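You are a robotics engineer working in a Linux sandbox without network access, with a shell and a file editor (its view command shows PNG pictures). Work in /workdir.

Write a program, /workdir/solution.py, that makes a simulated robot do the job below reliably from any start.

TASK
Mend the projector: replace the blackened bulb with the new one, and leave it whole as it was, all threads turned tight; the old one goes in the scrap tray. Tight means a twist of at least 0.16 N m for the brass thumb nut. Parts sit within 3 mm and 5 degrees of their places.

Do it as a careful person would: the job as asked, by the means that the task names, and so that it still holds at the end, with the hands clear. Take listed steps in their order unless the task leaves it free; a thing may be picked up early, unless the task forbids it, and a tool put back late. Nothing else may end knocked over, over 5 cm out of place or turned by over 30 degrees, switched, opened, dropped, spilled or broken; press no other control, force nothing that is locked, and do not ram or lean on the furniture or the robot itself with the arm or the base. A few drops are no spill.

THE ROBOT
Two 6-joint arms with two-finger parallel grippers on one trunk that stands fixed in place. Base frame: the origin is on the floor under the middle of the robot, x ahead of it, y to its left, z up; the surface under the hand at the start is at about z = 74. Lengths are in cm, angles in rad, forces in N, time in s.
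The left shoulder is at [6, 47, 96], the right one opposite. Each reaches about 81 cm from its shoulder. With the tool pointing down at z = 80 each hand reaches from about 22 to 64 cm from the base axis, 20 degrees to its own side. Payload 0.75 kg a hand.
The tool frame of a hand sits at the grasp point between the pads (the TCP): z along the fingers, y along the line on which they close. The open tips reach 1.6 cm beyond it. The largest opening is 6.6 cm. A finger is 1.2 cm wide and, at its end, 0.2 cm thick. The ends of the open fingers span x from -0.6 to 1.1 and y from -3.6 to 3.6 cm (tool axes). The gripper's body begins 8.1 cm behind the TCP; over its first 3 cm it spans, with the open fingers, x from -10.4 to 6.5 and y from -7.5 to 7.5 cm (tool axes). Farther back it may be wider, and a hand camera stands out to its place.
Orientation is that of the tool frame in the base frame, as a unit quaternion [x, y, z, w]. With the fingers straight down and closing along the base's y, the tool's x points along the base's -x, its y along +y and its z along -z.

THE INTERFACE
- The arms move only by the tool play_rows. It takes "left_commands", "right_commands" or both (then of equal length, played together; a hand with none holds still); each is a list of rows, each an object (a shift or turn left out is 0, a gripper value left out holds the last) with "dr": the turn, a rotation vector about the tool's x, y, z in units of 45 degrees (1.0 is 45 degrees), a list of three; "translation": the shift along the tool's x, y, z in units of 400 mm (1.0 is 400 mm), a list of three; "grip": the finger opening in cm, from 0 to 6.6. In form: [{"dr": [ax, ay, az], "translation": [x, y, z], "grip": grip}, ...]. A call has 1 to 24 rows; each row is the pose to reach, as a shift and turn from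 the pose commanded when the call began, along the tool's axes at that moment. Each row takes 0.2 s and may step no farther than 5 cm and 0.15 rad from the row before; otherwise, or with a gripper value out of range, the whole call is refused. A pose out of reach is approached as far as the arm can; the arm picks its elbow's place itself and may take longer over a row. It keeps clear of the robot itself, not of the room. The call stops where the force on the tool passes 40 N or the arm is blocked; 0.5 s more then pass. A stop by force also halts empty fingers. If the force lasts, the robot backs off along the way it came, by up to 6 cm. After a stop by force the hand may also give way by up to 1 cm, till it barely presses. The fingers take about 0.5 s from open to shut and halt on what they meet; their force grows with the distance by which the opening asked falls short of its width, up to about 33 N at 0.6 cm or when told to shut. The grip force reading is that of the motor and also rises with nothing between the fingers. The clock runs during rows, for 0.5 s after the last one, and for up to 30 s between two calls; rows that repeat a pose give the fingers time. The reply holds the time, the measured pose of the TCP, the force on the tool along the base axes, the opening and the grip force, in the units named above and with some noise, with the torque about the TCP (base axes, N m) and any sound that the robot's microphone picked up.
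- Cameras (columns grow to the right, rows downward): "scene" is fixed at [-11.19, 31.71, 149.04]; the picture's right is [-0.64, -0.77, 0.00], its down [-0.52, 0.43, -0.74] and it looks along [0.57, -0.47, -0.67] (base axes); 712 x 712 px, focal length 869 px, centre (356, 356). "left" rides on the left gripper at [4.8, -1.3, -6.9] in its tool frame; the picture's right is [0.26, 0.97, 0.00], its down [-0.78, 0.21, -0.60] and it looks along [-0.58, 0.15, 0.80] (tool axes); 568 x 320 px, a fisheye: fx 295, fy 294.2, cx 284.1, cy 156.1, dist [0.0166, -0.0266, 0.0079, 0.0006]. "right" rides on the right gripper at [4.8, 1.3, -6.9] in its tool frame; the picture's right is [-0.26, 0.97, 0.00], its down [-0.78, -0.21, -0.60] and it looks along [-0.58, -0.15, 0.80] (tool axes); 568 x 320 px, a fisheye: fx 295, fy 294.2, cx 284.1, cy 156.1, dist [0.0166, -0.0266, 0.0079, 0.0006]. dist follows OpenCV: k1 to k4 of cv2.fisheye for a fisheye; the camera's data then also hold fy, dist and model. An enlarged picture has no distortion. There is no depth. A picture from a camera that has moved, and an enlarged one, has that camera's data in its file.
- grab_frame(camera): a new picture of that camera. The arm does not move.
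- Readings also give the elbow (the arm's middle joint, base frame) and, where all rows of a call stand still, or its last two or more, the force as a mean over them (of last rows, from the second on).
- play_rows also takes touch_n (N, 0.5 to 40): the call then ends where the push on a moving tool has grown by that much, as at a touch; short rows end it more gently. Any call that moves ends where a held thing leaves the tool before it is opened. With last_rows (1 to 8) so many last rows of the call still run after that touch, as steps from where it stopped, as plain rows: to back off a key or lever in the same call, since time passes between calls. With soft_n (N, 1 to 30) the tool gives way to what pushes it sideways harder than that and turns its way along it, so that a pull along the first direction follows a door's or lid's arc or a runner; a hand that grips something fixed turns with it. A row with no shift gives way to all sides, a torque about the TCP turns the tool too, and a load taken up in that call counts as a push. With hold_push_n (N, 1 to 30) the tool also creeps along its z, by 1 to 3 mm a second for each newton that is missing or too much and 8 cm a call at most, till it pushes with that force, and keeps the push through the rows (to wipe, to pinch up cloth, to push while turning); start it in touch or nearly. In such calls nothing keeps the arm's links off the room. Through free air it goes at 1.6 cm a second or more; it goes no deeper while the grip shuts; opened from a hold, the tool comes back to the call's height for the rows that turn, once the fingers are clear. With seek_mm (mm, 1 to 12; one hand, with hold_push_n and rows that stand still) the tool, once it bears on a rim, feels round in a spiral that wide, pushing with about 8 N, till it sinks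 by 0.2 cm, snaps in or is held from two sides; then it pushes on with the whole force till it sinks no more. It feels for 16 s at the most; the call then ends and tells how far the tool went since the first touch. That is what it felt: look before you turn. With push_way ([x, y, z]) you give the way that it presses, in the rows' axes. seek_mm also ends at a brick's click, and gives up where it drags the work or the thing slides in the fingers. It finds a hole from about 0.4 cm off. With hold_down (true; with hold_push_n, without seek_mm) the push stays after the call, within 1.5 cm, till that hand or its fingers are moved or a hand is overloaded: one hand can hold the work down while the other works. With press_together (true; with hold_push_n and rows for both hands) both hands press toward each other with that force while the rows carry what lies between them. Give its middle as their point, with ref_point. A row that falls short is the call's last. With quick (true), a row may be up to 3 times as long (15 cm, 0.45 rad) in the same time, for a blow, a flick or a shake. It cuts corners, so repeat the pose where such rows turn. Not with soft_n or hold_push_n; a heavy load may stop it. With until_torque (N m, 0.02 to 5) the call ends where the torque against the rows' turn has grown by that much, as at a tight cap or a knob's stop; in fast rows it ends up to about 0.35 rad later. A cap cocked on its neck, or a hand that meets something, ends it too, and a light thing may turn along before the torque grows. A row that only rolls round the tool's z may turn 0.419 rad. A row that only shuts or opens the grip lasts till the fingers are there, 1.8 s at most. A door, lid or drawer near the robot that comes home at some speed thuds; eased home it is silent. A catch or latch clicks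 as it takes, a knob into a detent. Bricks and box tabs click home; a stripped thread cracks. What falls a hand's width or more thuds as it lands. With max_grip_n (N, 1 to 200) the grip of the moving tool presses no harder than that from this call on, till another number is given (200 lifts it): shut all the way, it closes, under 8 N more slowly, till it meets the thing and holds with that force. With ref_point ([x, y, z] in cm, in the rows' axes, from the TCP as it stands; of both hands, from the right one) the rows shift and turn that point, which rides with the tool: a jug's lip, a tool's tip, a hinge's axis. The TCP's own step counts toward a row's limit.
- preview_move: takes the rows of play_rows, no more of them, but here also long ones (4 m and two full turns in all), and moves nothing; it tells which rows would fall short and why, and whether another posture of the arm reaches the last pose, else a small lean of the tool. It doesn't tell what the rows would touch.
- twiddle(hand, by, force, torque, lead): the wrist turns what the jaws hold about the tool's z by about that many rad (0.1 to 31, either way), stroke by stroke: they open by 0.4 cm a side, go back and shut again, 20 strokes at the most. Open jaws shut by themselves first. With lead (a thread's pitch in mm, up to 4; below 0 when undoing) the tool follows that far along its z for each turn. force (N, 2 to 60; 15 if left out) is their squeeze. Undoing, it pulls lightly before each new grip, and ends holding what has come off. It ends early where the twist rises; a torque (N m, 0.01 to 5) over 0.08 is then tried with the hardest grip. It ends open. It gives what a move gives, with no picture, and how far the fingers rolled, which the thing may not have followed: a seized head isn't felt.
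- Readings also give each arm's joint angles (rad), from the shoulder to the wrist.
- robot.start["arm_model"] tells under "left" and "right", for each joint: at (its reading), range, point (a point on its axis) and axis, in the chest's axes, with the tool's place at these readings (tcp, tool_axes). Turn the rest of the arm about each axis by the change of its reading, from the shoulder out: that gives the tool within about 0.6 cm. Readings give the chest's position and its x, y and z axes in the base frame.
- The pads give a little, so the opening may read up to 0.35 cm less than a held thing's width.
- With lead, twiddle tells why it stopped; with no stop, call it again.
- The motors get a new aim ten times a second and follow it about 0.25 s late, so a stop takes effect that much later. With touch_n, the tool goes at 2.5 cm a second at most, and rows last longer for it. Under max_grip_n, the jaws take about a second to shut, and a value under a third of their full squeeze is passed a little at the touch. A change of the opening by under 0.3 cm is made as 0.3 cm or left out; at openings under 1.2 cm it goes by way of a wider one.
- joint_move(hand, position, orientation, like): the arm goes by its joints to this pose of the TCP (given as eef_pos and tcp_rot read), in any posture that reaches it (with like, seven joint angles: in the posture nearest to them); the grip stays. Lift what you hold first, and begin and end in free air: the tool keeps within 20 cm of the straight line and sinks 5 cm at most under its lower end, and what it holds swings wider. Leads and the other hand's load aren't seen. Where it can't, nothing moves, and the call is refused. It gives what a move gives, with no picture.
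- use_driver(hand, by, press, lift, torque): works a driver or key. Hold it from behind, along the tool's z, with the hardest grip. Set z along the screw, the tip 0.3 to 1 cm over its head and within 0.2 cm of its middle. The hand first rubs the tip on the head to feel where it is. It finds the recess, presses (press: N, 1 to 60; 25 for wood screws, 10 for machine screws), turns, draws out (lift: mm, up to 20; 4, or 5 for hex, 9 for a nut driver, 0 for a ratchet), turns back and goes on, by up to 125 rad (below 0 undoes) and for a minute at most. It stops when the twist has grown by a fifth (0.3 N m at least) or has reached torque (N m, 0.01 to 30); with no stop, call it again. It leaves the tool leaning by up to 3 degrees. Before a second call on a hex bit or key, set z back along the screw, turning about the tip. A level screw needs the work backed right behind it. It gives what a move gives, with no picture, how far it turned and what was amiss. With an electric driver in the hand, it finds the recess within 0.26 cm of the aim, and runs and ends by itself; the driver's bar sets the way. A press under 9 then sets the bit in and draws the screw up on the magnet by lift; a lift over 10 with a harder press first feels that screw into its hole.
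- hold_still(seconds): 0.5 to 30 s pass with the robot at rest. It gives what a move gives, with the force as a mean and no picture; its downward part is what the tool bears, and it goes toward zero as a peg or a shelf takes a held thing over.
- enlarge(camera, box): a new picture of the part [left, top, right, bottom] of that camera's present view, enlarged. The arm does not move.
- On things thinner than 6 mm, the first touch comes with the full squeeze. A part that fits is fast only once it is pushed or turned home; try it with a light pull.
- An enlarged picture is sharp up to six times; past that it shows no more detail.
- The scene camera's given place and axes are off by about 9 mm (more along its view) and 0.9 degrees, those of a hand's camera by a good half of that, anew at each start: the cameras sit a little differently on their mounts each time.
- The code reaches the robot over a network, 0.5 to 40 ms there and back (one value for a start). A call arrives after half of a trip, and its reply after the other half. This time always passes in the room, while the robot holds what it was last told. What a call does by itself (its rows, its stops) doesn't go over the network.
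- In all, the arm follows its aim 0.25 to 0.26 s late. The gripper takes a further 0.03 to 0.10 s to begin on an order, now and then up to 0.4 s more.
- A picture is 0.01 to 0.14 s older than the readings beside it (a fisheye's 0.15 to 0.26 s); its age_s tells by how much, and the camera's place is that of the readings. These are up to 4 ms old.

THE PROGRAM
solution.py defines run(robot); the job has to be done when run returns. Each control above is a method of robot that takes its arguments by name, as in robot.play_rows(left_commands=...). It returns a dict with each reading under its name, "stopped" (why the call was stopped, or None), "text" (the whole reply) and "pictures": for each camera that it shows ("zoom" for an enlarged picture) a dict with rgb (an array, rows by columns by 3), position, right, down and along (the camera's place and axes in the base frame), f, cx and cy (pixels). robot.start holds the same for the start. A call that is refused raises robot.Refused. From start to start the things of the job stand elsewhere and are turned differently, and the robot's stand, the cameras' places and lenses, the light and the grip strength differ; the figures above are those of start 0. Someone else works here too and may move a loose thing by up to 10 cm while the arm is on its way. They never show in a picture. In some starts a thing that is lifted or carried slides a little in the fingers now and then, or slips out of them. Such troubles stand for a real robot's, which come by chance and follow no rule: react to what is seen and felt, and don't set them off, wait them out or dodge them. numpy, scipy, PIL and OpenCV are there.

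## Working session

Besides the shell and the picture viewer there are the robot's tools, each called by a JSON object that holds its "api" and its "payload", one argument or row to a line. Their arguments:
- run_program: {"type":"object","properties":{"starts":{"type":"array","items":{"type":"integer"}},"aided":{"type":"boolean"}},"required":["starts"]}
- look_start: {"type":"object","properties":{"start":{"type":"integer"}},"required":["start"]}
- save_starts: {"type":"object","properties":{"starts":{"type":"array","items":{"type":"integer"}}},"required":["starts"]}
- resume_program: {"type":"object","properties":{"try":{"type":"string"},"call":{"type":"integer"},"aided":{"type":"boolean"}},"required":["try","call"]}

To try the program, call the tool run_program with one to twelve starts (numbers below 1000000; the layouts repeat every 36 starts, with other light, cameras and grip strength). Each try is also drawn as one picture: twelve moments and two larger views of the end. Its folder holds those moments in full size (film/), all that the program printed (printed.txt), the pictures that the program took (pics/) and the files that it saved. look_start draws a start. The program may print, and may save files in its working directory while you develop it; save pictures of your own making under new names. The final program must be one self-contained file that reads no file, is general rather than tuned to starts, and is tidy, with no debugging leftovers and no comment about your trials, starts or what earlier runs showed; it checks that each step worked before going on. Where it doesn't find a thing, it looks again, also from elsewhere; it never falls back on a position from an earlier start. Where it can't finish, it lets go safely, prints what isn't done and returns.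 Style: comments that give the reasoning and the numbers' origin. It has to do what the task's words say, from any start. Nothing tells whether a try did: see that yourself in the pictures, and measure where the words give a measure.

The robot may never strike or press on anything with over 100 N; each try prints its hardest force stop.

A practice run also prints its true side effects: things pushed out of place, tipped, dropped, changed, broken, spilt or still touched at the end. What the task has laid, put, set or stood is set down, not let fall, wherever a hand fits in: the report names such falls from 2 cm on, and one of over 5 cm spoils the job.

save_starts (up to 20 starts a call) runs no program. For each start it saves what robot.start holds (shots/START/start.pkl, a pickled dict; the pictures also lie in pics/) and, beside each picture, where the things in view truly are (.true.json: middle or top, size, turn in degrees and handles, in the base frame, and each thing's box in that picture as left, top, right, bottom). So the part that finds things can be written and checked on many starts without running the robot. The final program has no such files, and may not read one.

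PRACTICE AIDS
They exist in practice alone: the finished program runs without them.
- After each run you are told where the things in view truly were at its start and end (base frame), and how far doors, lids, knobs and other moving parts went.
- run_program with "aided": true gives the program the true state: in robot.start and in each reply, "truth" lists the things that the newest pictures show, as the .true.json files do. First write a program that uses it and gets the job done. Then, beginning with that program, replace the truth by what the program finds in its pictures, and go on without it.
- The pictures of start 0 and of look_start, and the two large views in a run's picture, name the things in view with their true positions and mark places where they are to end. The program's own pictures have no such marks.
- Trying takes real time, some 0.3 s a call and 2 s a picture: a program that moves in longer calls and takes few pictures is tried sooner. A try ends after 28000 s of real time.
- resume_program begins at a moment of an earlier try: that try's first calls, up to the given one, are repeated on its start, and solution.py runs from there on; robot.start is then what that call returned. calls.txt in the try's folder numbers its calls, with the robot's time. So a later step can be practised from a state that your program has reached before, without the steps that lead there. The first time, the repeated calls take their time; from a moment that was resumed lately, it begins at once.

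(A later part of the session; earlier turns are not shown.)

```bash
cd /workdir; cat src/f_job.py; cat src/z_dev.py
```

```text
# ------------------------------------------------------------------ the job

STROKE = 2.85  # the last joint turns the nut between these readings, plus and minus
THREAD = 0.58  # cm that the nut rises till it is off, at a pitch of 1 mm
TIGHT = 0.28  # N m: the 0.16 asked for, up to 0.06 of friction in the joint, and as much again to spare


class Job(Handler):
    """The steps. Each goes on from whatever state it finds, so that it can be called again after trouble."""

    def recall(self, *things):
        for thing in things:
            if thing.lost:
                self.find(thing)

    def holder(self, thing):
        return thing.parent if thing.parent in self.arms else None

    def seats(self, thing):
        seat = [(0.0, self.projector.T @ thing.seat)]
        return seat if thing is self.cover else spins(seat)

    # The nut.

    def round_nut(self, arm, roll, above=0.0):
        """The most upright pose with the pads round the nut and the last joint at the reading roll; and its lean."""
        point = apply(self.nut.T, (0, 0, 0.7 + above))
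        home = heading(arm.shoulder - point)
        for lean in np.arange(0, 30, 0.5) * DEG:
            frame = pose(tipped(home, lean), point)
            q = arm.posture(frame @ pads_at((0, 0, 0), home + np.pi, CENTRED))
            if q is not None:
                return frame @ pads_at((0, 0, 0), home + np.pi - arm.clockwise * (roll - q[5]), CENTRED), lean
        return None, np.inf

    def come_to_nut(self, way):
        """Brings the fingers of the better placed arm round the nut, ready to turn it (way 1 tightens)."""
        self.recall(self.projector)
        arm = min(self.arms, key=lambda arm: self.round_nut(arm, 0)[1] + (1.5 * DEG if arm.side == "right" else 0))
        roll = -way * arm.clockwise * STROKE
        self.rest(self.other(arm))
        self.travel(arm, self.round_nut(arm, roll, 1 + HOVER)[0])
        if not self.sight(self.look(arm, OPEN), self.nut, 2.0):
            self.projector.lost = True
            raise Trouble("the projector is not where it was")
        arm.grip(GRASPS["nut"][0].opening)
        arm.move(self.round_nut(arm, roll, 1.5)[0])
        self.sight(self.look(arm), self.nut, 0.4)
        arm.settle(self.round_nut(arm, roll, 1.5)[0], across=0.1)
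        if arm.advance(self.round_nut(arm, roll)[0], 0.5) > 0.45:
            raise Trouble("the fingers met something short of the nut")
        return arm

    def grip_nut(self, arm, squeeze):
        """Centres the pads on the nut, so that they do not shove the projector, and shuts them."""
        if not self.sight(self.look(arm), self.nut, 0.5):
            self.projector.lost = True
            raise Trouble("the nut is not where it was")
        arm.settle(self.round_nut(arm, arm.q[5])[0], across=0.1)
        self.pinch(arm, self.nut, GRASPS["nut"][0], squeeze)

    def nut_height(self):
        return self.nut.local[2, 3] - self.cover.local[2, 3]

    def turn_nut(self, arm, angle, **options):
        """Turns the gripped nut by an angle (above 0 tightens), and reckons how far that moved it along the stud."""
        before = arm.q[5]
        middle = apply(inv(arm.T) @ self.nut.T, (0, 0, 0.7)) * [1, 0, 1]
        stopped = arm.spin(before + angle * arm.clockwise, middle, **options)
        turns = (arm.q[5] - before) * arm.clockwise / (2 * np.pi)
        self.nut.local[2, 3] += np.clip(self.nut_height() - 0.1 * turns, 0, THREAD) - self.nut_height()
        return stopped

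    def wind_back(self, arm, way):
        arm.grip(GRASPS["nut"][0].opening)
        arm.roll(-way * arm.clockwise * STROKE)

    def comes_off(self, arm):
        """Pulls at the gripped nut. 1.1 cm make about 7 N: too little to lift the projector by a nut that holds."""
        start = arm.T
        arm.move(shift(0, 0, 1.1) @ start, 2.0, False)
        rise = arm.T[2, 3] - start[2, 3]
        if rise < 0.55:
            arm.move(start, 2.0, False)
            return False
        self.nut.local[2, 3] += rise
        return True

    def unscrew(self):
        nut = self.nut
        if nut.parent is not self.projector:
            return
        arm = self.come_to_nut(-1)
        for stroke in range(14):
            # Only breaking it loose takes a hard grip; a light one drags the projector less.
            self.grip_nut(arm, 26 if self.nut_height() < 0.1 else nut.squeeze)
            # A nut that is off its thread can jam on the stud, so near the end it is tried every third of a stroke.
            near = stroke > 4 or self.nut_height() > THREAD - 0.15
            for reading in np.linspace(STROKE, -STROKE, 4 if near else 2)[1:]:
                self.turn_nut(arm, reading - arm.q[5] * arm.clockwise)
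                if near and self.comes_off(arm):
                    return self.lift(arm, nut)
            self.wind_back(arm, -1)
        raise Trouble("the nut does not come off")

    def twist(self, arm):
        """The torque against tightening, in N m."""
        return -arm.torque @ arm.chain(arm.q)[0][:3, 2]

    def wrench(self, arm):
        """Turns the nut on with a hard grip, in steps so small that even a rigid stop could not
        raise the twist much past TIGHT. Tells whether it got there."""
        arm.grip(0, 26)
        start = arm.q[5]
        while self.twist(arm) < TIGHT:
            if (arm.q[5] - start) * arm.clockwise > 0.35:
                return False
            arm.roll(arm.aim[5] + arm.clockwise * (TIGHT + 0.04 - self.twist(arm)) * 100 / STIFFNESS[5])
        return True

    def tighten(self):
        arm = self.come_to_nut(1)
        for _ in range(12):
            # With so light a grip the pads slip before the thread can come to harm.
            self.grip_nut(arm, 8)
            stopped = self.turn_nut(arm, STROKE - 0.3 - arm.q[5] * arm.clockwise, step=0.1, until_torque=0.1)
            if stopped and self.wrench(arm):
                arm.roll(arm.q[5])
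                return self.let_go(arm, GRASPS["nut"][0])
            self.wind_back(arm, 1)
        raise Trouble("the nut does not get tight")

    # Cover, glass and nut, off and on.

    def park(self, thing, wish):
        if thing.parent is None:
            return self.recall(thing)
        self.recall(self.projector)
        spots = self.spots(thing, wish)
        goals = spots[:150] if thing is self.cover else spins(spots, 30)
        if not self.holder(thing):
            self.take(self.plan(thing, GRASPS[thing.name], goals), thing)
        arm = self.holder(thing)
        self.set_down(arm, self.carry(arm, goals, HOVER))

    def put_back(self, thing, leeway):
        projector = self.projector
        self.recall(projector, thing)
        if not self.holder(thing):
            plan = self.plan(thing, GRASPS[thing.name], self.seats(thing), thing.lift)
            if plan.arm and thing is not self.nut:
                # The load will hide the seat, so the empty hand looks at it first, from where it will let go.
                _, goal = self.cheapest(plan.arm, thing, self.seats(thing), plan.grasp, thing.lift)
                self.rest(self.other(plan.arm))
                self.travel(plan.arm, shift(0, 0, 6.5) @ goal @ plan.grasp.T)
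                self.sight_projector(plan.arm, True)
            self.take(plan, thing)
        arm = self.holder(thing)
        goal = inv(projector.T) @ self.carry(arm, self.seats(thing), thing.lift)
        if thing is self.nut:
            self.sight_projector(arm, True)
        self.insert(arm, goal, leeway)
        self.let_go(arm, thing.grasp)

    def sight_projector(self, arm, needed):
        if not self.sight(self.look(arm, OPEN), self.projector, 1.5) and needed:
            self.projector.lost = True
            raise Trouble("the projector is not where it was")

    # The bulbs.

    def hold_down(self, arm):
        """Presses the lamp plate beside the stud with shut fingers. Unheld, the projector lifts at 11 N."""
        home, solids, options = heading(arm.shoulder - self.projector.T[:3, 3]), self.obstacles(), []
        for x, lean, swing, yaw in itertools.product((-1.5, 1.5), (35, 43, 50, 57), (-30, -15, 0, 15, 30), range(0, 360, 30)):
            T = pose(tipped(home + swing * DEG, lean * DEG) @ tool_down(yaw * DEG), apply(self.projector.T, (x, -0.75, 0))) @ shift(*-PAD)
            T = shift(0, 0, self.projector.T[2, 3] + 0.6 - apply(T, finger_pair(0))[:, 2].min()) @ T
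            # The other hand will need the room over the bulb.
            room = np.hypot(*(apply(T, BODY) - self.old.T[:3, 3])[:, :2].T).min()
            if room > 7:
                options.append((self.strain(arm, T, 0, solids, 14) + 25 / room, T))
        cost, T = min(options, key=lambda option: option[0], default=(np.inf, None))
        if cost == np.inf:
            raise Trouble(f"the {arm.side} hand cannot hold the projector down")
        local = inv(self.projector.T) @ T
        self.rest(self.other(arm))
        self.travel(arm, T @ shift(0, 0, -6))
        self.sight_projector(arm, False)
        arm.grip(0, 5)
        arm.move(shift(0, 0, 0.6) @ self.projector.T @ local, 4.0)
        arm.settle(shift(0, 0, 0.6) @ self.projector.T @ local, across=0.12)
        if arm.advance(shift(0, 0, -1.5) @ self.projector.T @ local) < 0.2:
            raise Trouble("the fingers did not meet the lamp plate")
        self.pressing = arm
        arm.push(-14)

    def stop_pressing(self):
        arm, self.pressing = self.pressing, None
        if arm:
            arm.push(0)
            arm.move(shift(0, 0, 1) @ arm.T, 2.0, False)
            arm.move(arm.T @ shift(0, 0, -5), 5.0, False)

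    def pull_old(self):
        bulb, grasps = self.old, GRASPS["standing bulb"]
        if bulb.parent is not self.projector:
            return
        self.recall(self.projector, self.tray)
        goals = spins(self.sloping(self.tray_places()), 20)
        puller = self.plan(bulb, grasps, goals).arm or self.plan(bulb, grasps).arm or self.arms[0]
        self.hold_down(self.other(puller))
        plan = self.plan(bulb, grasps, goals)
        self.approach(plan if plan.arm else self.plan(bulb, grasps), bulb)
        self.pinch(puller, bulb, grasps[0], 28)
        start, seated, self.link.heard = puller.T, inv(puller.T) @ bulb.T, ""
        for force in range(8, 37, 4):
            puller.push(force)
            if "pop" in self.link.heard or puller.T[2, 3] - start[2, 3] > 1.6:
                break
        else:
            puller.push(0)
            raise Trouble("the old bulb does not come out")
        bulb.parent, bulb.local = puller, pinched(seated)
        puller.move(shift(0, 0, max(bulb.lift, puller.T[2, 3] - start[2, 3])) @ start, 4.0, False)
        self.stop_pressing()
        self.check_load(puller)

    def relay(self, bulb, grasps, goals, lift):
        """Lays a bulb where a hand can take it on to the goals."""
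        stations = self.way_stations(bulb, grasps, goals, lift)
        if not self.holder(bulb):
            plan = self.plan(bulb, GRASPS["lying bulb"], spins(stations))
            # The leaflet mostly stands well behind its bound, and it is light.
            if plan.arm is None:
                self.leaflet_x += 3
                plan = self.plan(bulb, GRASPS["lying bulb"], spins(stations))
            self.take(plan, bulb)
        arm = self.holder(bulb)
        self.set_down(arm, self.carry(arm, spins(stations) + spins(self.sloping(stations), 20), HOVER))
        self.recall(bulb)

    def scrap_old(self):
        bulb, tray = self.old, self.tray
        self.recall(tray, bulb)
        for _ in range(3):
            if not self.holder(bulb):
                if self.in_tray(bulb.T):
                    return
                plan = self.plan(bulb, GRASPS["lying bulb"], spins(self.tray_places()))
                self.take(plan, bulb)
            arm = self.holder(bulb)
            goals = spins(self.tray_places()) + spins(self.sloping(self.tray_places()))
            if self.cheapest(arm, bulb, goals, bulb.grasp._replace(T=inv(bulb.local)), HOVER)[1] is None:
                self.relay(bulb, GRASPS["lying bulb"], spins(self.tray_places()), HOVER)
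                continue
            goal = inv(tray.T) @ self.carry(arm, goals, HOVER + 1.5)
            if not self.sight(self.look(arm), tray, 0.6):
                self.find(tray)
                goals = spins(self.tray_places()) + spins(self.sloping(self.tray_places()))
                goal = inv(tray.T) @ self.carry(arm, goals, HOVER + 1.5)
            self.set_down(arm, tray.T @ goal)
            self.find(tray)
            self.find(bulb)
        if not self.in_tray(bulb.T):
            raise Trouble("the old bulb is not in the tray")

    def stand_new(self):
        bulb, grasps, projector = self.new, GRASPS["bulb to stand"], self.projector
        self.recall(projector, bulb)
        if not self.holder(bulb):
            plan = self.plan(bulb, grasps, self.seats(bulb), bulb.lift)
            # At this cost the fingers would pass within about 2 mm of something.
            if plan.cost > 6:
                self.relay(bulb, grasps, self.seats(bulb), bulb.lift)
                plan = self.plan(bulb, grasps, self.seats(bulb), bulb.lift)
            self.take(plan, bulb)
        arm = self.holder(bulb)
        goal = inv(projector.T) @ self.carry(arm, self.seats(bulb), bulb.lift)
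        self.sight_projector(arm, True)
        self.insert(arm, goal, 0.9)
        self.let_go(arm, bulb.grasp)

    def press_new(self):
        bulb = self.new
        self.recall(self.projector)
        plan = self.plan(bulb, GRASPS["standing bulb"])
        self.approach(plan, bulb)
        self.pinch(plan.arm, bulb, plan.grasp, 28)
        self.link.heard = ""
        for force in range(8, 33, 4):
            plan.arm.push(-force)
            if "click" in self.link.heard:
                break
        plan.arm.push(0)
        self.let_go(plan.arm, plan.grasp)
        if "click" not in self.link.heard:
            raise Trouble("the new bulb did not click")
        bulb.local = bulb.seat

    # The whole.

    def recover(self):
        """After trouble: notes what has slipped out, opens the empty hands a little and backs off."""
        self.pressing = None
        for arm in self.arms:
            arm.play([arm.q + arm.band.mean(0)])
            if self.load(arm) and not self.holds(arm):
                self.lose(self.load(arm))
            if self.load(arm) is None and arm.width < OPEN - 0.3:
                arm.grip(min(arm.width + 1.2, OPEN))
        for arm in self.arms:
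            ways = [way for way in self.ways_out(arm, arm.q, self.scene(arm)) if len(way) == 4]
            if ways and arm.T[2, 3] < 95:
                arm.follow(ways[0 if self.load(arm) else -1], False)

    def steps(self):
        nut, cover, glass = self.nut, self.cover, self.glass
        # The parts are set down at the board's far end, out of the way of bulbs and tray.
        return [("find the projector", self.survey),
                ("find the tray and the new bulb", lambda: self.recall(self.tray, self.new)),
                ("unscrew the nut", self.unscrew),
                ("set the nut aside", lambda: self.park(nut, (-6, 36))),
                ("set the cover aside", lambda: self.park(cover, (6, 30))),
                ("set the heat glass aside", lambda: self.park(glass, (-6, 29))),
                ("pull the old bulb", self.pull_old),
                ("lay the old bulb in the tray", self.scrap_old),
                ("stand the new bulb in the socket", self.stand_new),
                ("press the new bulb home", self.press_new),
                ("put the heat glass back", lambda: self.put_back(glass, 0.3)),
                ("put the cover back", lambda: self.put_back(cover, 0.35)),
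                ("put the nut on the stud", lambda: self.put_back(nut, 0.62)),
                ("turn the nut tight", self.tighten)]


# ---- development only
import pickle, time as _time, copyreg, traceback
np.set_printoptions(precision=2, suppress=True, linewidth=200)
LOG = []; OFFSET = [0]; JOB = [None]; TRUTH = {}
def say(*a):
    with open('trace.txt', 'a') as f: print(f'[{len(LOG) + OFFSET[0]} {JOB[0].link.reading["time_s"] if JOB[0] and JOB[0].link.reading else 0:.0f}s]', *a, file=f)
_call = Link.call
def _logged(self, name, **kw):
    r = _call(self, name, **kw)
    d = dict(r); d['pictures'] = {c: {k: v for k, v in p.items() if k != 'rgb'} for c, p in r.get('pictures', {}).items()}
    d['est'] = {a.side: dict(T=a.T, q=a.q.copy(), mount=a.mount.copy(), width=a.width, aim=a.aim.copy()) for a in self.arms}
    d['extra'] = []
    if d['pictures']: d['things'] = [(t.name, None if t.local is None else t.T, getattr(t.parent, 'name', None) or getattr(t.parent, 'side', None)) for t in JOB[0].things]
    LOG.append((name, kw, d))
    for t in r.get('truth') or []:
        if 'centre' in t: TRUTH[t['name']] = (t, len(LOG))
    if r.get('stopped'): say('STOP', name, r['stopped'])
    for l in r['text'].splitlines():
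        if l.startswith('heard'): say(l)
    return r
Link.call = _logged
NAMES = {'projector': ('projector', (0, 9.8, 2.6)), 'cover': ('louvred cover', (0, 2.8, -4.9)), 'nut': ('brass thumb nut', (0, 0, .75)), 'heat glass': ('green heat glass', (0, 0, -4.3)),
         'old bulb': ('blackened bulb', (0, 0, 0)), 'new bulb': ('new bulb', (0, 0, 0)), 'tray': ('scrap tray', (0, 0, 1.1))}
def vs_truth(th, T=None):
    n, c = NAMES[th.name]; T = th.T if T is None else T
    if n not in TRUTH or TRUTH[n][1] < len(LOG) or not hasattr(JOB[0], 'origin'): return ''
    t = TRUTH[n][0]; p = np.array(t['centre']) - JOB[0].origin
    return f"TRUE {p} y{t['yaw']:.0f} t{t['tilt']} err {apply(T, c) - p}"
def brief(T): return f"{T[:3, 3]} rot {rotvec(T[:3, :3]) / DEG}"
def wrap(cls, name, after):
    f = getattr(cls, name)
    def g(self, *a, **k):
        t = _time.process_time(); r = f(self, *a, **k); after(self, r, _time.process_time() - t, *a, **k); return r
    setattr(cls, name, g)
def _note(th, fit, tag):
    for e in LOG[::-1]:
        if e[2]['pictures']: e[2]['extra'].append((th.name, fit.T, fit.good, fit.shown, fit.score, tag)); break
def _match(self, fit, dt, th, view, start, half, sigma):
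    _note(th, fit, 'match'); say(' match', th.name, 'OK' if fit.sure else 'NO', fit.good, fit.shown, f'{fit.score:.2f}', 'd', between(start, fit.T)[3:], between(start, fit.T)[:3] / DEG, vs_truth(th, fit.T))
wrap(Room, 'match', _match)
_fit = Room.fit; LAST = [None]
def _fit2(self, th, *a, **k):
    fit = _fit(self, th, *a, **k); LAST[0] = max([fit] + ([LAST[0]] if LAST[0] else []), key=lambda f: f.good); return fit
Room.fit = _fit2
_sl = Room.sight_load
def _sight_load(self, view, arm):
    th = self.load(arm); before = th.local; LAST[0] = None; r = _sl(self, view, arm); fit = LAST[0]; _note(th, fit, 'load'); d = between(before, th.local)
    say(' load', th.name, 'OK' if r else 'NO', fit.good, fit.shown, f'{fit.score:.2f}', 'd', d[3:], d[:3] / DEG, 'w', arm.width, vs_truth(th)); return r
Room.sight_load = _sight_load
wrap(Room, 'sight', lambda s, r, dt, view, th, half: th.parent and say(' seated', th.name, th.local[:3, 3] - th.seat[:3, 3], vs_truth(th)))
wrap(Room, 'search', lambda s, r, dt, view, th, c: say('search', th.name, r, c, f'{dt:.1f}s', brief(th.T) if r else ''))
wrap(Room, 'place_camera', lambda s, r, dt, view, half: say('camera', f'{dt:.1f}s', r and (r.good, r.shown, between(view.T, r.T)[3:], between(view.T, r.T)[:3] / DEG)))
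wrap(Room, 'calibrate', lambda s, r, dt, arm, half: say('calibrated', arm.side, r, arm.faults / DEG, arm.base[:3, 3], 'resid', [np.linalg.norm(between(f.T, arm.true(q) @ arm.mount)[3:]).round(2).item() for q, f, _ in arm.sightings]))
wrap(Arm, 'measure_mount', lambda s, r, dt: say('mount', s.side, r, s.mount[:3, 3]))
wrap(Room, 'travel', lambda s, r, dt, arm, T: say('travel', arm.side, T[:3, 3], 'q', arm.q, 'err', between(T, arm.T)[3:], f'{dt:.1f}s'))
wrap(Arm, 'advance', lambda s, r, dt, T, step=0.3: say(' advance', s.side, T[:3, 3], f'short {r:.2f}', 'F', s.force, 'err', between(T, s.T)[3:]))
wrap(Arm, 'push', lambda s, r, dt, force, **k: say(' push', s.side, force, 'at', s.T[:3, 3], 'F', s.force, 'w', s.width))
wrap(Arm, 'spin', lambda s, r, dt, reading, *a, **k: say(' spun', s.side, f'{s.q[5]:.3f} lag {s.aim[5] - s.q[5]:.3f} twist {JOB[0].twist(s):.3f}', 'F', s.force, 'w', s.width, 'pad', apply(inv(JOB[0].nut.T) @ s.T, PAD), vs_truth(JOB[0].nut)[:34]))
wrap(Handler, 'pinch', lambda s, r, dt, arm, th, g, sq: say('pinch', th.name, arm.width, 'pad in thing', apply(inv(th.T) @ arm.T, PAD)))
wrap(Handler, 'plan', lambda s, r, dt, th, *a: say('plan', th.name, f'{r.cost:.1f} {dt:.1f}s', r.arm and (r.arm.side, f'lean {angle_between(r.grasp.T[:3, 2], -EZ) / DEG:.0f}', apply(r.grasp.T, PAD))))
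wrap(Job, 'comes_off', lambda s, r, dt, arm: say(' pull', r, [round(float(e[2]['est'][arm.side]['T'][2, 3]), 2) for e in LOG[-3:]], vs_truth(s.nut)))
wrap(Arm, 'roll', lambda s, r, dt, reading: s.width < 3 and say(' roll', f'{s.q[5]:.3f} lag {s.aim[5] - s.q[5]:.3f} twist {JOB[0].twist(s):.3f}', 'w', s.width, vs_truth(JOB[0].nut)[:30], TRUTH.get('projector', [{}])[0].get('yaw')))
def dump(): pickle.dump(LOG, open('log.pkl', 'wb'))
def save_state(name, obj):
    link = obj.link
    robot, reading, link.robot, link.reading = link.robot, link.reading, None, None
    import io, zlib
    class P(pickle.Pickler):
        def reducer_override(self, o):
            if isinstance(o, (Grasp, Plan)): return (type(o), tuple(o))
            if isinstance(o, Thing): return (copyreg._reconstructor, (type(o), object, None), {k: v for k, v in o.__dict__.items() if k in ('name', 'parent', 'local', 'grasp', 'lost')})
            if globals().get(type(o).__name__) is type(o) and not isinstance(o, type): return (copyreg._reconstructor, (type(o), object, None), o.__dict__)
            return NotImplemented
        def persistent_id(self, o):
            if isinstance(o, type) and globals().get(o.__name__) is o: return o.__name__
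            if isinstance(o, np.ndarray) and o.size > 50000: return (o.shape, o.dtype.str)
    f = io.BytesIO(); P(f).dump(obj); open(f'{name}_{len(LOG) + OFFSET[0]}.state', 'wb').write(zlib.compress(f.getvalue()))
    link.robot, link.reading = robot, reading
def load_state(robot, blob, n):
    import io, zlib, base64
    class U(pickle.Unpickler):
        def persistent_load(self, p): return globals()[p] if isinstance(p, str) else np.zeros(p[0], p[1])
    job = U(io.BytesIO(zlib.decompress(base64.b64decode(blob)))).load()
    for t, fresh in zip(job.things, make_things()):
        for k, v in fresh.__dict__.items(): t.__dict__.setdefault(k, v)
    job.link.robot = robot; job.link.reading = robot.start; OFFSET[0] = n
    return job
def run(robot):
    job = JOB[0] = load_state(robot, BLOB, NCALL) if 'BLOB' in globals() else Job(robot)
    for t in robot.start.get('truth') or []:
        if 'nut' in t['name'] and 'centre' in t and not hasattr(job, 'origin'): job.origin = np.array(t['centre']) * [1, 1, 0]
    try:
        for i, (name, step) in enumerate(job.steps()):
            if i < getattr(job, 'next_step', 0): continue
            if i >= globals().get('UNTIL', 99): break
            job.next_step = i; save_state(f's{i}', job); say('=====', i, name); dump()
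            for attempt in range(globals().get('ATTEMPTS', 3)):
                try: step(); break
                except Trouble as e:
                    say('TROUBLE', e); print('trouble', name, e); job.recover()
            else: return
        job.next_step = i; save_state(f's{i}', job)
    except Exception: say(traceback.format_exc()); raise
    finally: dump()
```

```bash
cd /workdir; cat src/d_room.py
```

```text
# ------------------------------------------------------------------ the room

def grid(half, step):
    """Level shifts of up to half cm either way."""
    axis = np.arange(-round(half / step), round(half / step) + 1) * step
    return np.array(list(itertools.product(axis, axis, [0.0])))


def tinted(edges):
    return edges[edges[:, 9:].any(1)]


def thinned(edges, most):
    return edges[np.linspace(0, len(edges) - 1, min(most, len(edges))).astype(int)]


class Room:
    """What is known of the things and the arms: finds things in pictures and moves the arms among them."""

    def __init__(self, robot):
        self.link = Link(robot)
        self.arms = self.link.arms = [Arm(self.link, side) for side in ("left", "right")]
        self.things = make_things()
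        self.projector, self.cover, self.nut, self.glass, self.old, self.new, self.tray = self.things
        self.projector.set(self.projector.resting(0, 0, 0))
        for thing in (self.cover, self.nut, self.glass, self.old):
            thing.set(self.projector.T @ thing.seat, self.projector)
        self.leaflet_x = 11.5  # its foot leaves the board 2 cm of room
        self.pressing = None  # the arm that holds the projector down

    def other(self, arm):
        return self.arms[arm is self.arms[0]]

    def load(self, arm):
        return next((thing for thing in self.things if thing.parent is arm), None)

    def parts(self, skip=()):
        return FURNITURE + [part for thing in self.things if thing.local is not None and thing not in skip
                            for part in placed(thing.T, thing.parts)]

    def obstacles(self, *skip):
        return Solids(self.parts(skip) + placed(shift(self.leaflet_x), LEAFLET) + placed(self.arms[0].base, [STAND]))

    # Seeing.

    def look(self, arm, opening=None):
        """A picture from a hand, with the other arm masked. An empty hand first goes to the opening."""
        if opening and self.load(arm) is None and abs(arm.width - opening) > 0.3:
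            arm.grip(opening)
        view, other = arm.look(), self.other(arm)
        centres, radii, _ = other.balls(other.q, other.width)
        mask, ahead = view.mask.astype(np.uint8), apply(inv(view.T), centres)
        sizes = (radii + 0.7) * view.f[0] / np.linalg.norm(ahead, axis=1)
        for uv, size in zip(view.project(centres)[ahead[:, 2] > 0], sizes[ahead[:, 2] > 0]):
            cv2.circle(mask, (int(uv[0]), int(uv[1])), int(size), 1, -1)
        view.mask = mask > 0
        return view

    def visible(self, thing, T, eye):
        """The edge samples of a thing at T, and of all that sits on it, that nothing hides from the eye."""
        group = {thing: np.eye(4), **{t: t.local for t in self.things if t.parent is thing}}
        parts = self.parts(group) + [part for t, at in group.items() for part in placed(T @ at, t.parts)]
        # In the socket, neither bulb stands out well against the lamp plate.
        edges = np.vstack([moved(at, t.edges(apply(inv(T @ at), eye))) for t, at in group.items()
                           if t is thing or not isinstance(t, Bulb)])
        return edges[~Solids(parts).hide(apply(T, edges[:, :3]), eye)]

    def fit(self, thing, view, start, sigma, reach, frame=np.eye(4)):
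        """Fits a thing whose edges are within reach cm of where start puts them; start and sigma are
        in the given frame. The fit is sure if most of what should show does, with the right tints."""
        eye = view.T[:3, 3]
        pixels = view.f[0] / np.linalg.norm(eye - (frame @ start)[:3, 3])  # to the cm
        reach = max(3.0, reach * pixels)
        # The models hold to about half a millimetre.
        fit = fit_pose(lambda X: [(view, self.visible(thing, frame @ X, eye), lambda Y: inv(frame @ Y) @ view.T)],
                       start, sigma, (reach, 0.5 * reach + 1, 2), np.clip(0.07 * pixels, 1.1, 2.0))
        fit.T = frame @ fit.T
        edges = tinted(moved(fit.T, self.visible(thing, fit.T, eye)))
        edges = edges[view.shows(view.project(edges[:, :3]))]
        fit.score = contrast(view, edges, view.T, np.zeros((1, 3)), min(thing.gap, 3 / pixels))[0]
        fit.sure = fit.good >= 20 and fit.share > 0.55 and fit.score > 0.38
        return fit

    def match(self, thing, view, start, half, sigma):
        """Fits a thing that is within half cm of start, from the three likeliest places."""
        moves, eye, guesses = grid(half, 0.1), view.T[:3, 3], []
        fine = max(0.13, 1.8 * np.linalg.norm(eye - start[:3, 3]) / view.f[0])
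        for yaw in np.array([0, -0.6, 0.6] if thing.symmetry else [0]) * sigma[2]:
            T = nudge(start, np.r_[EZ * yaw, 0, 0, 0])
            edges = thinned(moved(T, self.visible(thing, T, eye)), 150)
            score = sum(contrast(view, edges, view.T, moves, gap) for gap in (fine, thing.gap))
            score -= 0.05 * np.linalg.norm(moves, axis=1)
            for _ in range(2):
                move = moves[score.argmax()]
                guesses.append((score.max(), shift(*move) @ T))
                score[np.linalg.norm(moves - move, axis=1) < 0.25] -= 2
        guesses.sort(key=lambda guess: -guess[0])
        return max((self.fit(thing, view, T, sigma, 0.15) for _, T in guesses[:3]), key=lambda fit: fit.good * fit.score)

    def levelled(self, thing, T):
        """The pose in which a thing that is about at T would rest; a bulb may lie in the tray."""
        T = thing.resting(T[0, 3], T[1, 3], thing.yaw(T))
        return shift(0, 0, 0.4) @ T if isinstance(thing, Bulb) and self.in_tray(T) else T

    def in_tray(self, T):
        return self.tray.local is not None and (np.abs(apply(inv(self.tray.T), T[:3, 3])[:2]) < (2.4, 4.4)).all()

    def sight(self, view, thing, half):
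        """Places a thing anew from a picture, if it is within half cm of where it was. Tells whether it is."""
        if thing.parent is None:
            fit = self.match(thing, view, self.levelled(thing, thing.T), half, thing.spread)
            if fit.sure:
                thing.set(fit.T)
            return fit.sure
        if not self.sight(view, self.projector, half):
            return False
        # What sits on the projector has a millimetre or so of play there.
        if not isinstance(thing, Bulb):
            fit = self.fit(thing, view, thing.T, np.array([0.3 * DEG, 0.3 * DEG, 1.5 * DEG, 0.08, 0.08, 0.1]), 0.15)
            if fit.sure:
                thing.set(fit.T, self.projector)
        return True

    def sight_load(self, view, arm):
        """Places what a hand holds anew from a picture. Tells whether it was seen there."""
        thing, tool = self.load(arm), arm.T
        # The pads leave it free to swing about their line, and to slide, mostly downward.
        sigma = np.array([0.7 * DEG, 4 * DEG, 1.2 * DEG, 0.3, 0.06, 0.3])
        fit = self.fit(thing, view, thing.local, sigma, 0.2, tool)
        if fit.share < 0.65:
            slips = [inv(tool) @ shift(0, 0, -drop) @ tool @ pose(turn(EY * swing * DEG), PAD) @ shift(*-PAD)
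                     for drop in np.arange(-0.5, 2.1, 0.25) for swing in (0, -7, 7, -15, 15)]
            slipped = max((self.fit(thing, view, slip @ thing.local, sigma, 0.2, tool) for slip in slips), key=lambda fit: fit.good)
            if slipped.good > 1.2 * fit.good:
                fit = slipped
        # The fingers prove that it is there, so its tints need not.
        seen = fit.good >= 20 and fit.share > 0.55
        if seen:
            thing.set(fit.T, arm)
        return seen

    def sweep(self, thing, view, starts, half):
        """For each start, the best of the places within half cm, hidden or not, with its score; the best first."""
        moves, ranked = grid(half, 1.2 * thing.gap), []
        for T in starts:
            edges = thinned(tinted(moved(T, thing.edges(apply(inv(T), view.T[:3, 3])))), 37)
            if view.shows(view.project(edges[:, :3])).mean() > 0.2:
                score = contrast(view, edges, view.T, moves, thing.gap)
                ranked.append((score.max(), shift(*moves[score.argmax()]) @ T))
        return sorted(ranked, key=lambda entry: -entry[0])

    def search(self, view, thing, centre):
        """Looks for a thing at rest, turned any way, within 14 cm of a point. Tells whether it was found."""
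        step = thing.gap / 0.4 * 18 * DEG
        yaws = np.arange(0, thing.symmetry, step) if thing.symmetry else [0]
        starts = [thing.resting(*(centre + tile)[:2], yaw) for tile in grid(12, 4) for yaw in yaws]
        fits = [self.match(thing, view, self.levelled(thing, T), 1.0, thing.spread * [1, 1, 2, 1, 1, 1])
                for _, T in self.sweep(thing, view, starts, 2.0)[:6]]
        # Out of so many places a wrong one may fit by chance, so more is asked here.
        whole = len(thing.edges(np.array([20.0, 0, 20])))
        others = Solids(self.parts([t for t in self.things if t.lost or thing in (t, t.parent)]))
        fits = [fit for fit in fits if fit.sure and fit.score > 0.65 and fit.good > 0.4 * whole
                and others.distance(apply(fit.T, thing.points)).min() > -0.6]
        if fits:
            thing.set(max(fits, key=lambda fit: fit.score * fit.good).T)
            self.leaflet_x = max(self.leaflet_x, thing.T[0, 3] + 3.5)
        return bool(fits)

    def find(self, thing):
        """Looks for a loose thing round its last place, then all over the board, from several sides."""
        last = np.array([0, -10, BOARD]) if thing.local is None else np.r_[thing.T[:2, 3], BOARD]
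        places = [np.array([x, y, BOARD]) for x in (-9, 9) for y in (-18, -6, 8, 21, 33)]
        for point in [last] + sorted(places, key=lambda p: np.linalg.norm(p - last)) + [last]:
            arms = sorted(self.arms, key=lambda arm: np.linalg.norm(arm.shoulder - point) + 10 * (self.load(arm) is not None))
            for swing in (0, 80 * DEG, -80 * DEG)[:3 if point is last else 1]:
                arm = next((arm for arm in arms if self.look_at(arm, point + EZ * thing.foot, 17, swing)), None)
                if arm and self.search(self.look(arm, OPEN), thing, point):
                    return
        raise Trouble(f"the {thing.name} is nowhere to be seen")

    def vantage(self, arm, point, distance, yaw, sideways=0.0, room=2.5):
        """A pose that has the point distance cm ahead of the tool, in the part of the picture that the
        fingers leave free. The tool leans toward its shoulder as far as it must to get there."""
        home, load = heading(arm.shoulder - point), self.load(arm)
        solids, sights = self.obstacles(load), Solids(self.parts([load]))
        for lean in np.arange(0, 61, 6) * DEG:
            T = pose(tipped(home, lean) @ tipped(home + np.pi / 2, sideways) @ tool_down(yaw), point)
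            T = T @ shift(0.43 * distance - 2, 0, -distance)
            q = arm.posture(T)
            if q is not None and arm.slack(q) > 0.1 and self.clearance(arm, q, arm.width, solids, load) > room:
                return None if sights.hide((point + 2.5 * EZ)[None], (T @ arm.mount)[:3, 3])[0] else T
        return None

    def look_at(self, arm, point, distance, swing=0.0):
        """Brings the camera to see a point, looking about away from the shoulder plus swing. Tells whether it can."""
        for more in np.array([0, 40, -40, 80, -80, 130, -130]) * DEG:
            T = self.vantage(arm, point, distance, heading(point - arm.shoulder) + swing + more)
            if T is not None:
                self.rest(self.other(arm))
                self.travel(arm, T)
                return True
        return False

    # Calibration.

    def place_camera(self, view, half):
        """The camera's true pose from the cover's louvres, which are within half cm of where they should be."""
        cover = self.cover
        starts = [shift(*(tile + EZ * z)) @ cover.T @ shift(0, 4.4) @ yawed(a * DEG) @ shift(0, -4.4)
                  for tile in grid(half - 3, 6) for z in (-1.6, 0, 1.6) for a in (-7, 0, 7)]
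        board = box_outline(*BOARD_SPAN, BOARD, BOARD, EZ * 100, ANY, 1.0)
        sights = Solids(self.parts())

        def fit(edges, T, tilt, reaches):
            return fit_pose(lambda X: [(view, edges[~sights.hide(edges[:, :3], X[:3, 3])], lambda Y: Y)],
                            T, [tilt] * 3 + [3] * 3, reaches)

        # The slots repeat, so the places one slot on either side are tried as well.
        slots, top = moved(cover.T, louvre_edges()), moved(cover.T, COVER_TOP)
        guesses = [shift(0, dy) @ cover.T @ inv(T) @ view.T for _, T in self.sweep(cover, view, starts, 3)[:2] for dy in (0, -0.8, 0.8)]
        fits = [fit(top, fit(slots, T, 0.02, (2.5, 2)).T, 0.1, (3, 2, 1.5)) for T in guesses]
        best = max(fits, key=lambda f: f.good, default=Fit(view.T))
        return fit(np.vstack([top, board]), best.T, 0.1, (4, 3, 2, 1.5)) if best.good > 90 and best.share > 0.75 else None

    def calibrate(self, arm, half):
        """Learns an arm's faults from pictures of the cover in different postures. Tells whether it worked."""
        point = apply(self.cover.T, (0, 3, 0))
        ways = [(0, 0, 13), (65, 0, 10), (125, 25, 10), (-65, -25, 10), (-125, 0, 8), (0, 30, 8),
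                (30, -30, 13), (-30, 10, 15), (95, -10, 13), (-95, 15, 13)]
        for swing, sideways, distance in ways:
            T = self.vantage(arm, point, distance, heading(point - arm.shoulder) + swing * DEG, sideways * DEG, 4.0)
            if T is None:
                continue
            self.travel(arm, T)
            if arm.mount_measured or arm.measure_mount():
                camera = self.place_camera(arm.look(), 3 if arm.sightings else half)
                if camera:
                    arm.learn(camera)
            if len(arm.sightings) >= 6:
                break
        return len(arm.sightings) >= 4

    def survey(self):
        """Finds the projector with the left hand's camera and calibrates both arms on it."""
        left, right = self.arms
        # Nothing on the table is over 100.5 cm high, so these first moves need no map.
        right.move(self.rest_pose(right), 12)
        for x, y in ((43, 6), (43, 18), (43, -6), (35, 6), (51, 6)):
            # The world is first taken to lie where the hand is about to look.
            left.base = shift(-x, 3 - y)
            T = left.base @ pose(tipped(110 * DEG, 20 * DEG) @ tool_down(-45 * DEG), (x, y, 89.2)) @ shift(5, 0, -16)
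            left.move(T, 12)
            camera = (left.mount_measured or left.measure_mount()) and self.place_camera(left.look(), 15)
            if camera:
                left.learn(camera)
                break
        else:
            raise Trouble("the projector is nowhere to be seen")
        if not self.calibrate(left, 3):
            raise Trouble("the left arm could not be calibrated")
        self.rest(left)
        right.base = shift(*left.base[:2, 3])
        if not self.calibrate(right, 9):
            raise Trouble("the right arm could not be calibrated")

    # Moving.

    def clearance(self, arm, q, width, solids, load=None, other=None):
        """The least distance of an arm, with its load, from the solids, the other arm's balls and itself."""
        centres, radii, T = arm.balls(q, width)
        # The bracket can fold back onto the forearm.
        gaps = [(solids.distance(centres) - radii).min(), cdist(centres[radii == BODY_BALL], centres[-9:-3]).min() - 3.5]
        if load:
            gaps.append(solids.distance(apply(T @ load.local, load.points)).min())
        if other:
            gaps.append((cdist(centres, other[0]) - radii[:, None] - other[1]).min())
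        return min(gaps)

    def scene(self, arm):
        """The arguments of clearance for an arm as things stand."""
        other, load = self.other(arm), self.load(arm)
        return arm.width, self.obstacles(load), load, other.balls(other.q, other.width)

    def ways_out(self, arm, start, scene):
        """Straight ways from a posture, upward or back along the tool, that bring the arm no nearer
        to anything: lists of postures 1 cm apart. The first is to stay."""
        T, least = arm.true(start), min(self.clearance(arm, start, *scene), 1.0) - 0.2
        ways = [[start]]
        for direction in (EZ, -T[:3, 2]):
            way = [start]
            for step in range(1, 13):
                q = arm.solve(shift(*direction * step) @ T, way[-1])
                if q is None or arm.slack(q) < -0.08 or self.clearance(arm, q, *scene) < least:
                    break
                way = way + [q]
                ways += [way] * (step in (3, 7, 12))
        return ways

    def route(self, arm, goal):
        """A free way to a posture: slowly straight out, by the joints with the shoulder raised as far
        as needed, and slowly straight in. Gives the postures of these three legs, or None."""
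        scene, raises, up = self.scene(arm), (0, 0.1, 0.22, 0.4, 0.65), -np.eye(6)[1]
        options = itertools.product(self.ways_out(arm, arm.q, scene), self.ways_out(arm, goal, scene), raises, raises)
        for out, into, a, b in sorted(options, key=lambda o: (len(o[0]) + len(o[1])) / 25 + o[2] + o[3])[:500]:
            postures, gone = arm.rows([out[-1], out[-1] + a * up, into[-1] + b * up, into[-1]])
            first, last = self.clearance(arm, out[-1], *scene), self.clearance(arm, into[-1], *scene)
            # At speed the arm cuts corners by a centimetre or so; near the ends it is slow.
            needed = np.minimum(2.0, np.minimum(first + 0.2 * gone, last + 0.2 * (gone[-1] - gone)) - 0.25)
            if all(self.clearance(arm, q, *scene) >= need for q, need in zip(postures, needed)):
                return out[1:], postures, into[-2::-1]
        return None

    def travel(self, arm, T):
        goal = arm.posture(T)
        goal = None if goal is None else arm.solve(T, goal)
        legs = None if goal is None else self.route(arm, goal)
        if legs is None:
            raise Trouble(f"the {arm.side} arm has no free way to {np.round(T[:3, 3], 1)}")
        for postures in legs:
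            if len(postures):
                arm.follow(postures)
        if np.abs(arm.q - goal).max() > 0.06:
            arm.aim = arm.q.copy()
            raise Trouble(f"the {arm.side} arm fell short of {np.round(T[:3, 3], 1)}")

    def rest_pose(self, arm):
        """In front of its own shoulder and above everything."""
        return arm.base @ pose(tool_down(), (27, 1.03 * arm.points[1, 1], 106))

    def rest(self, arm):
        if arm is not self.pressing and np.linalg.norm(arm.T[:3, 3] - self.rest_pose(arm)[:3, 3]) > 5:
            self.travel(arm, self.rest_pose(arm))
```

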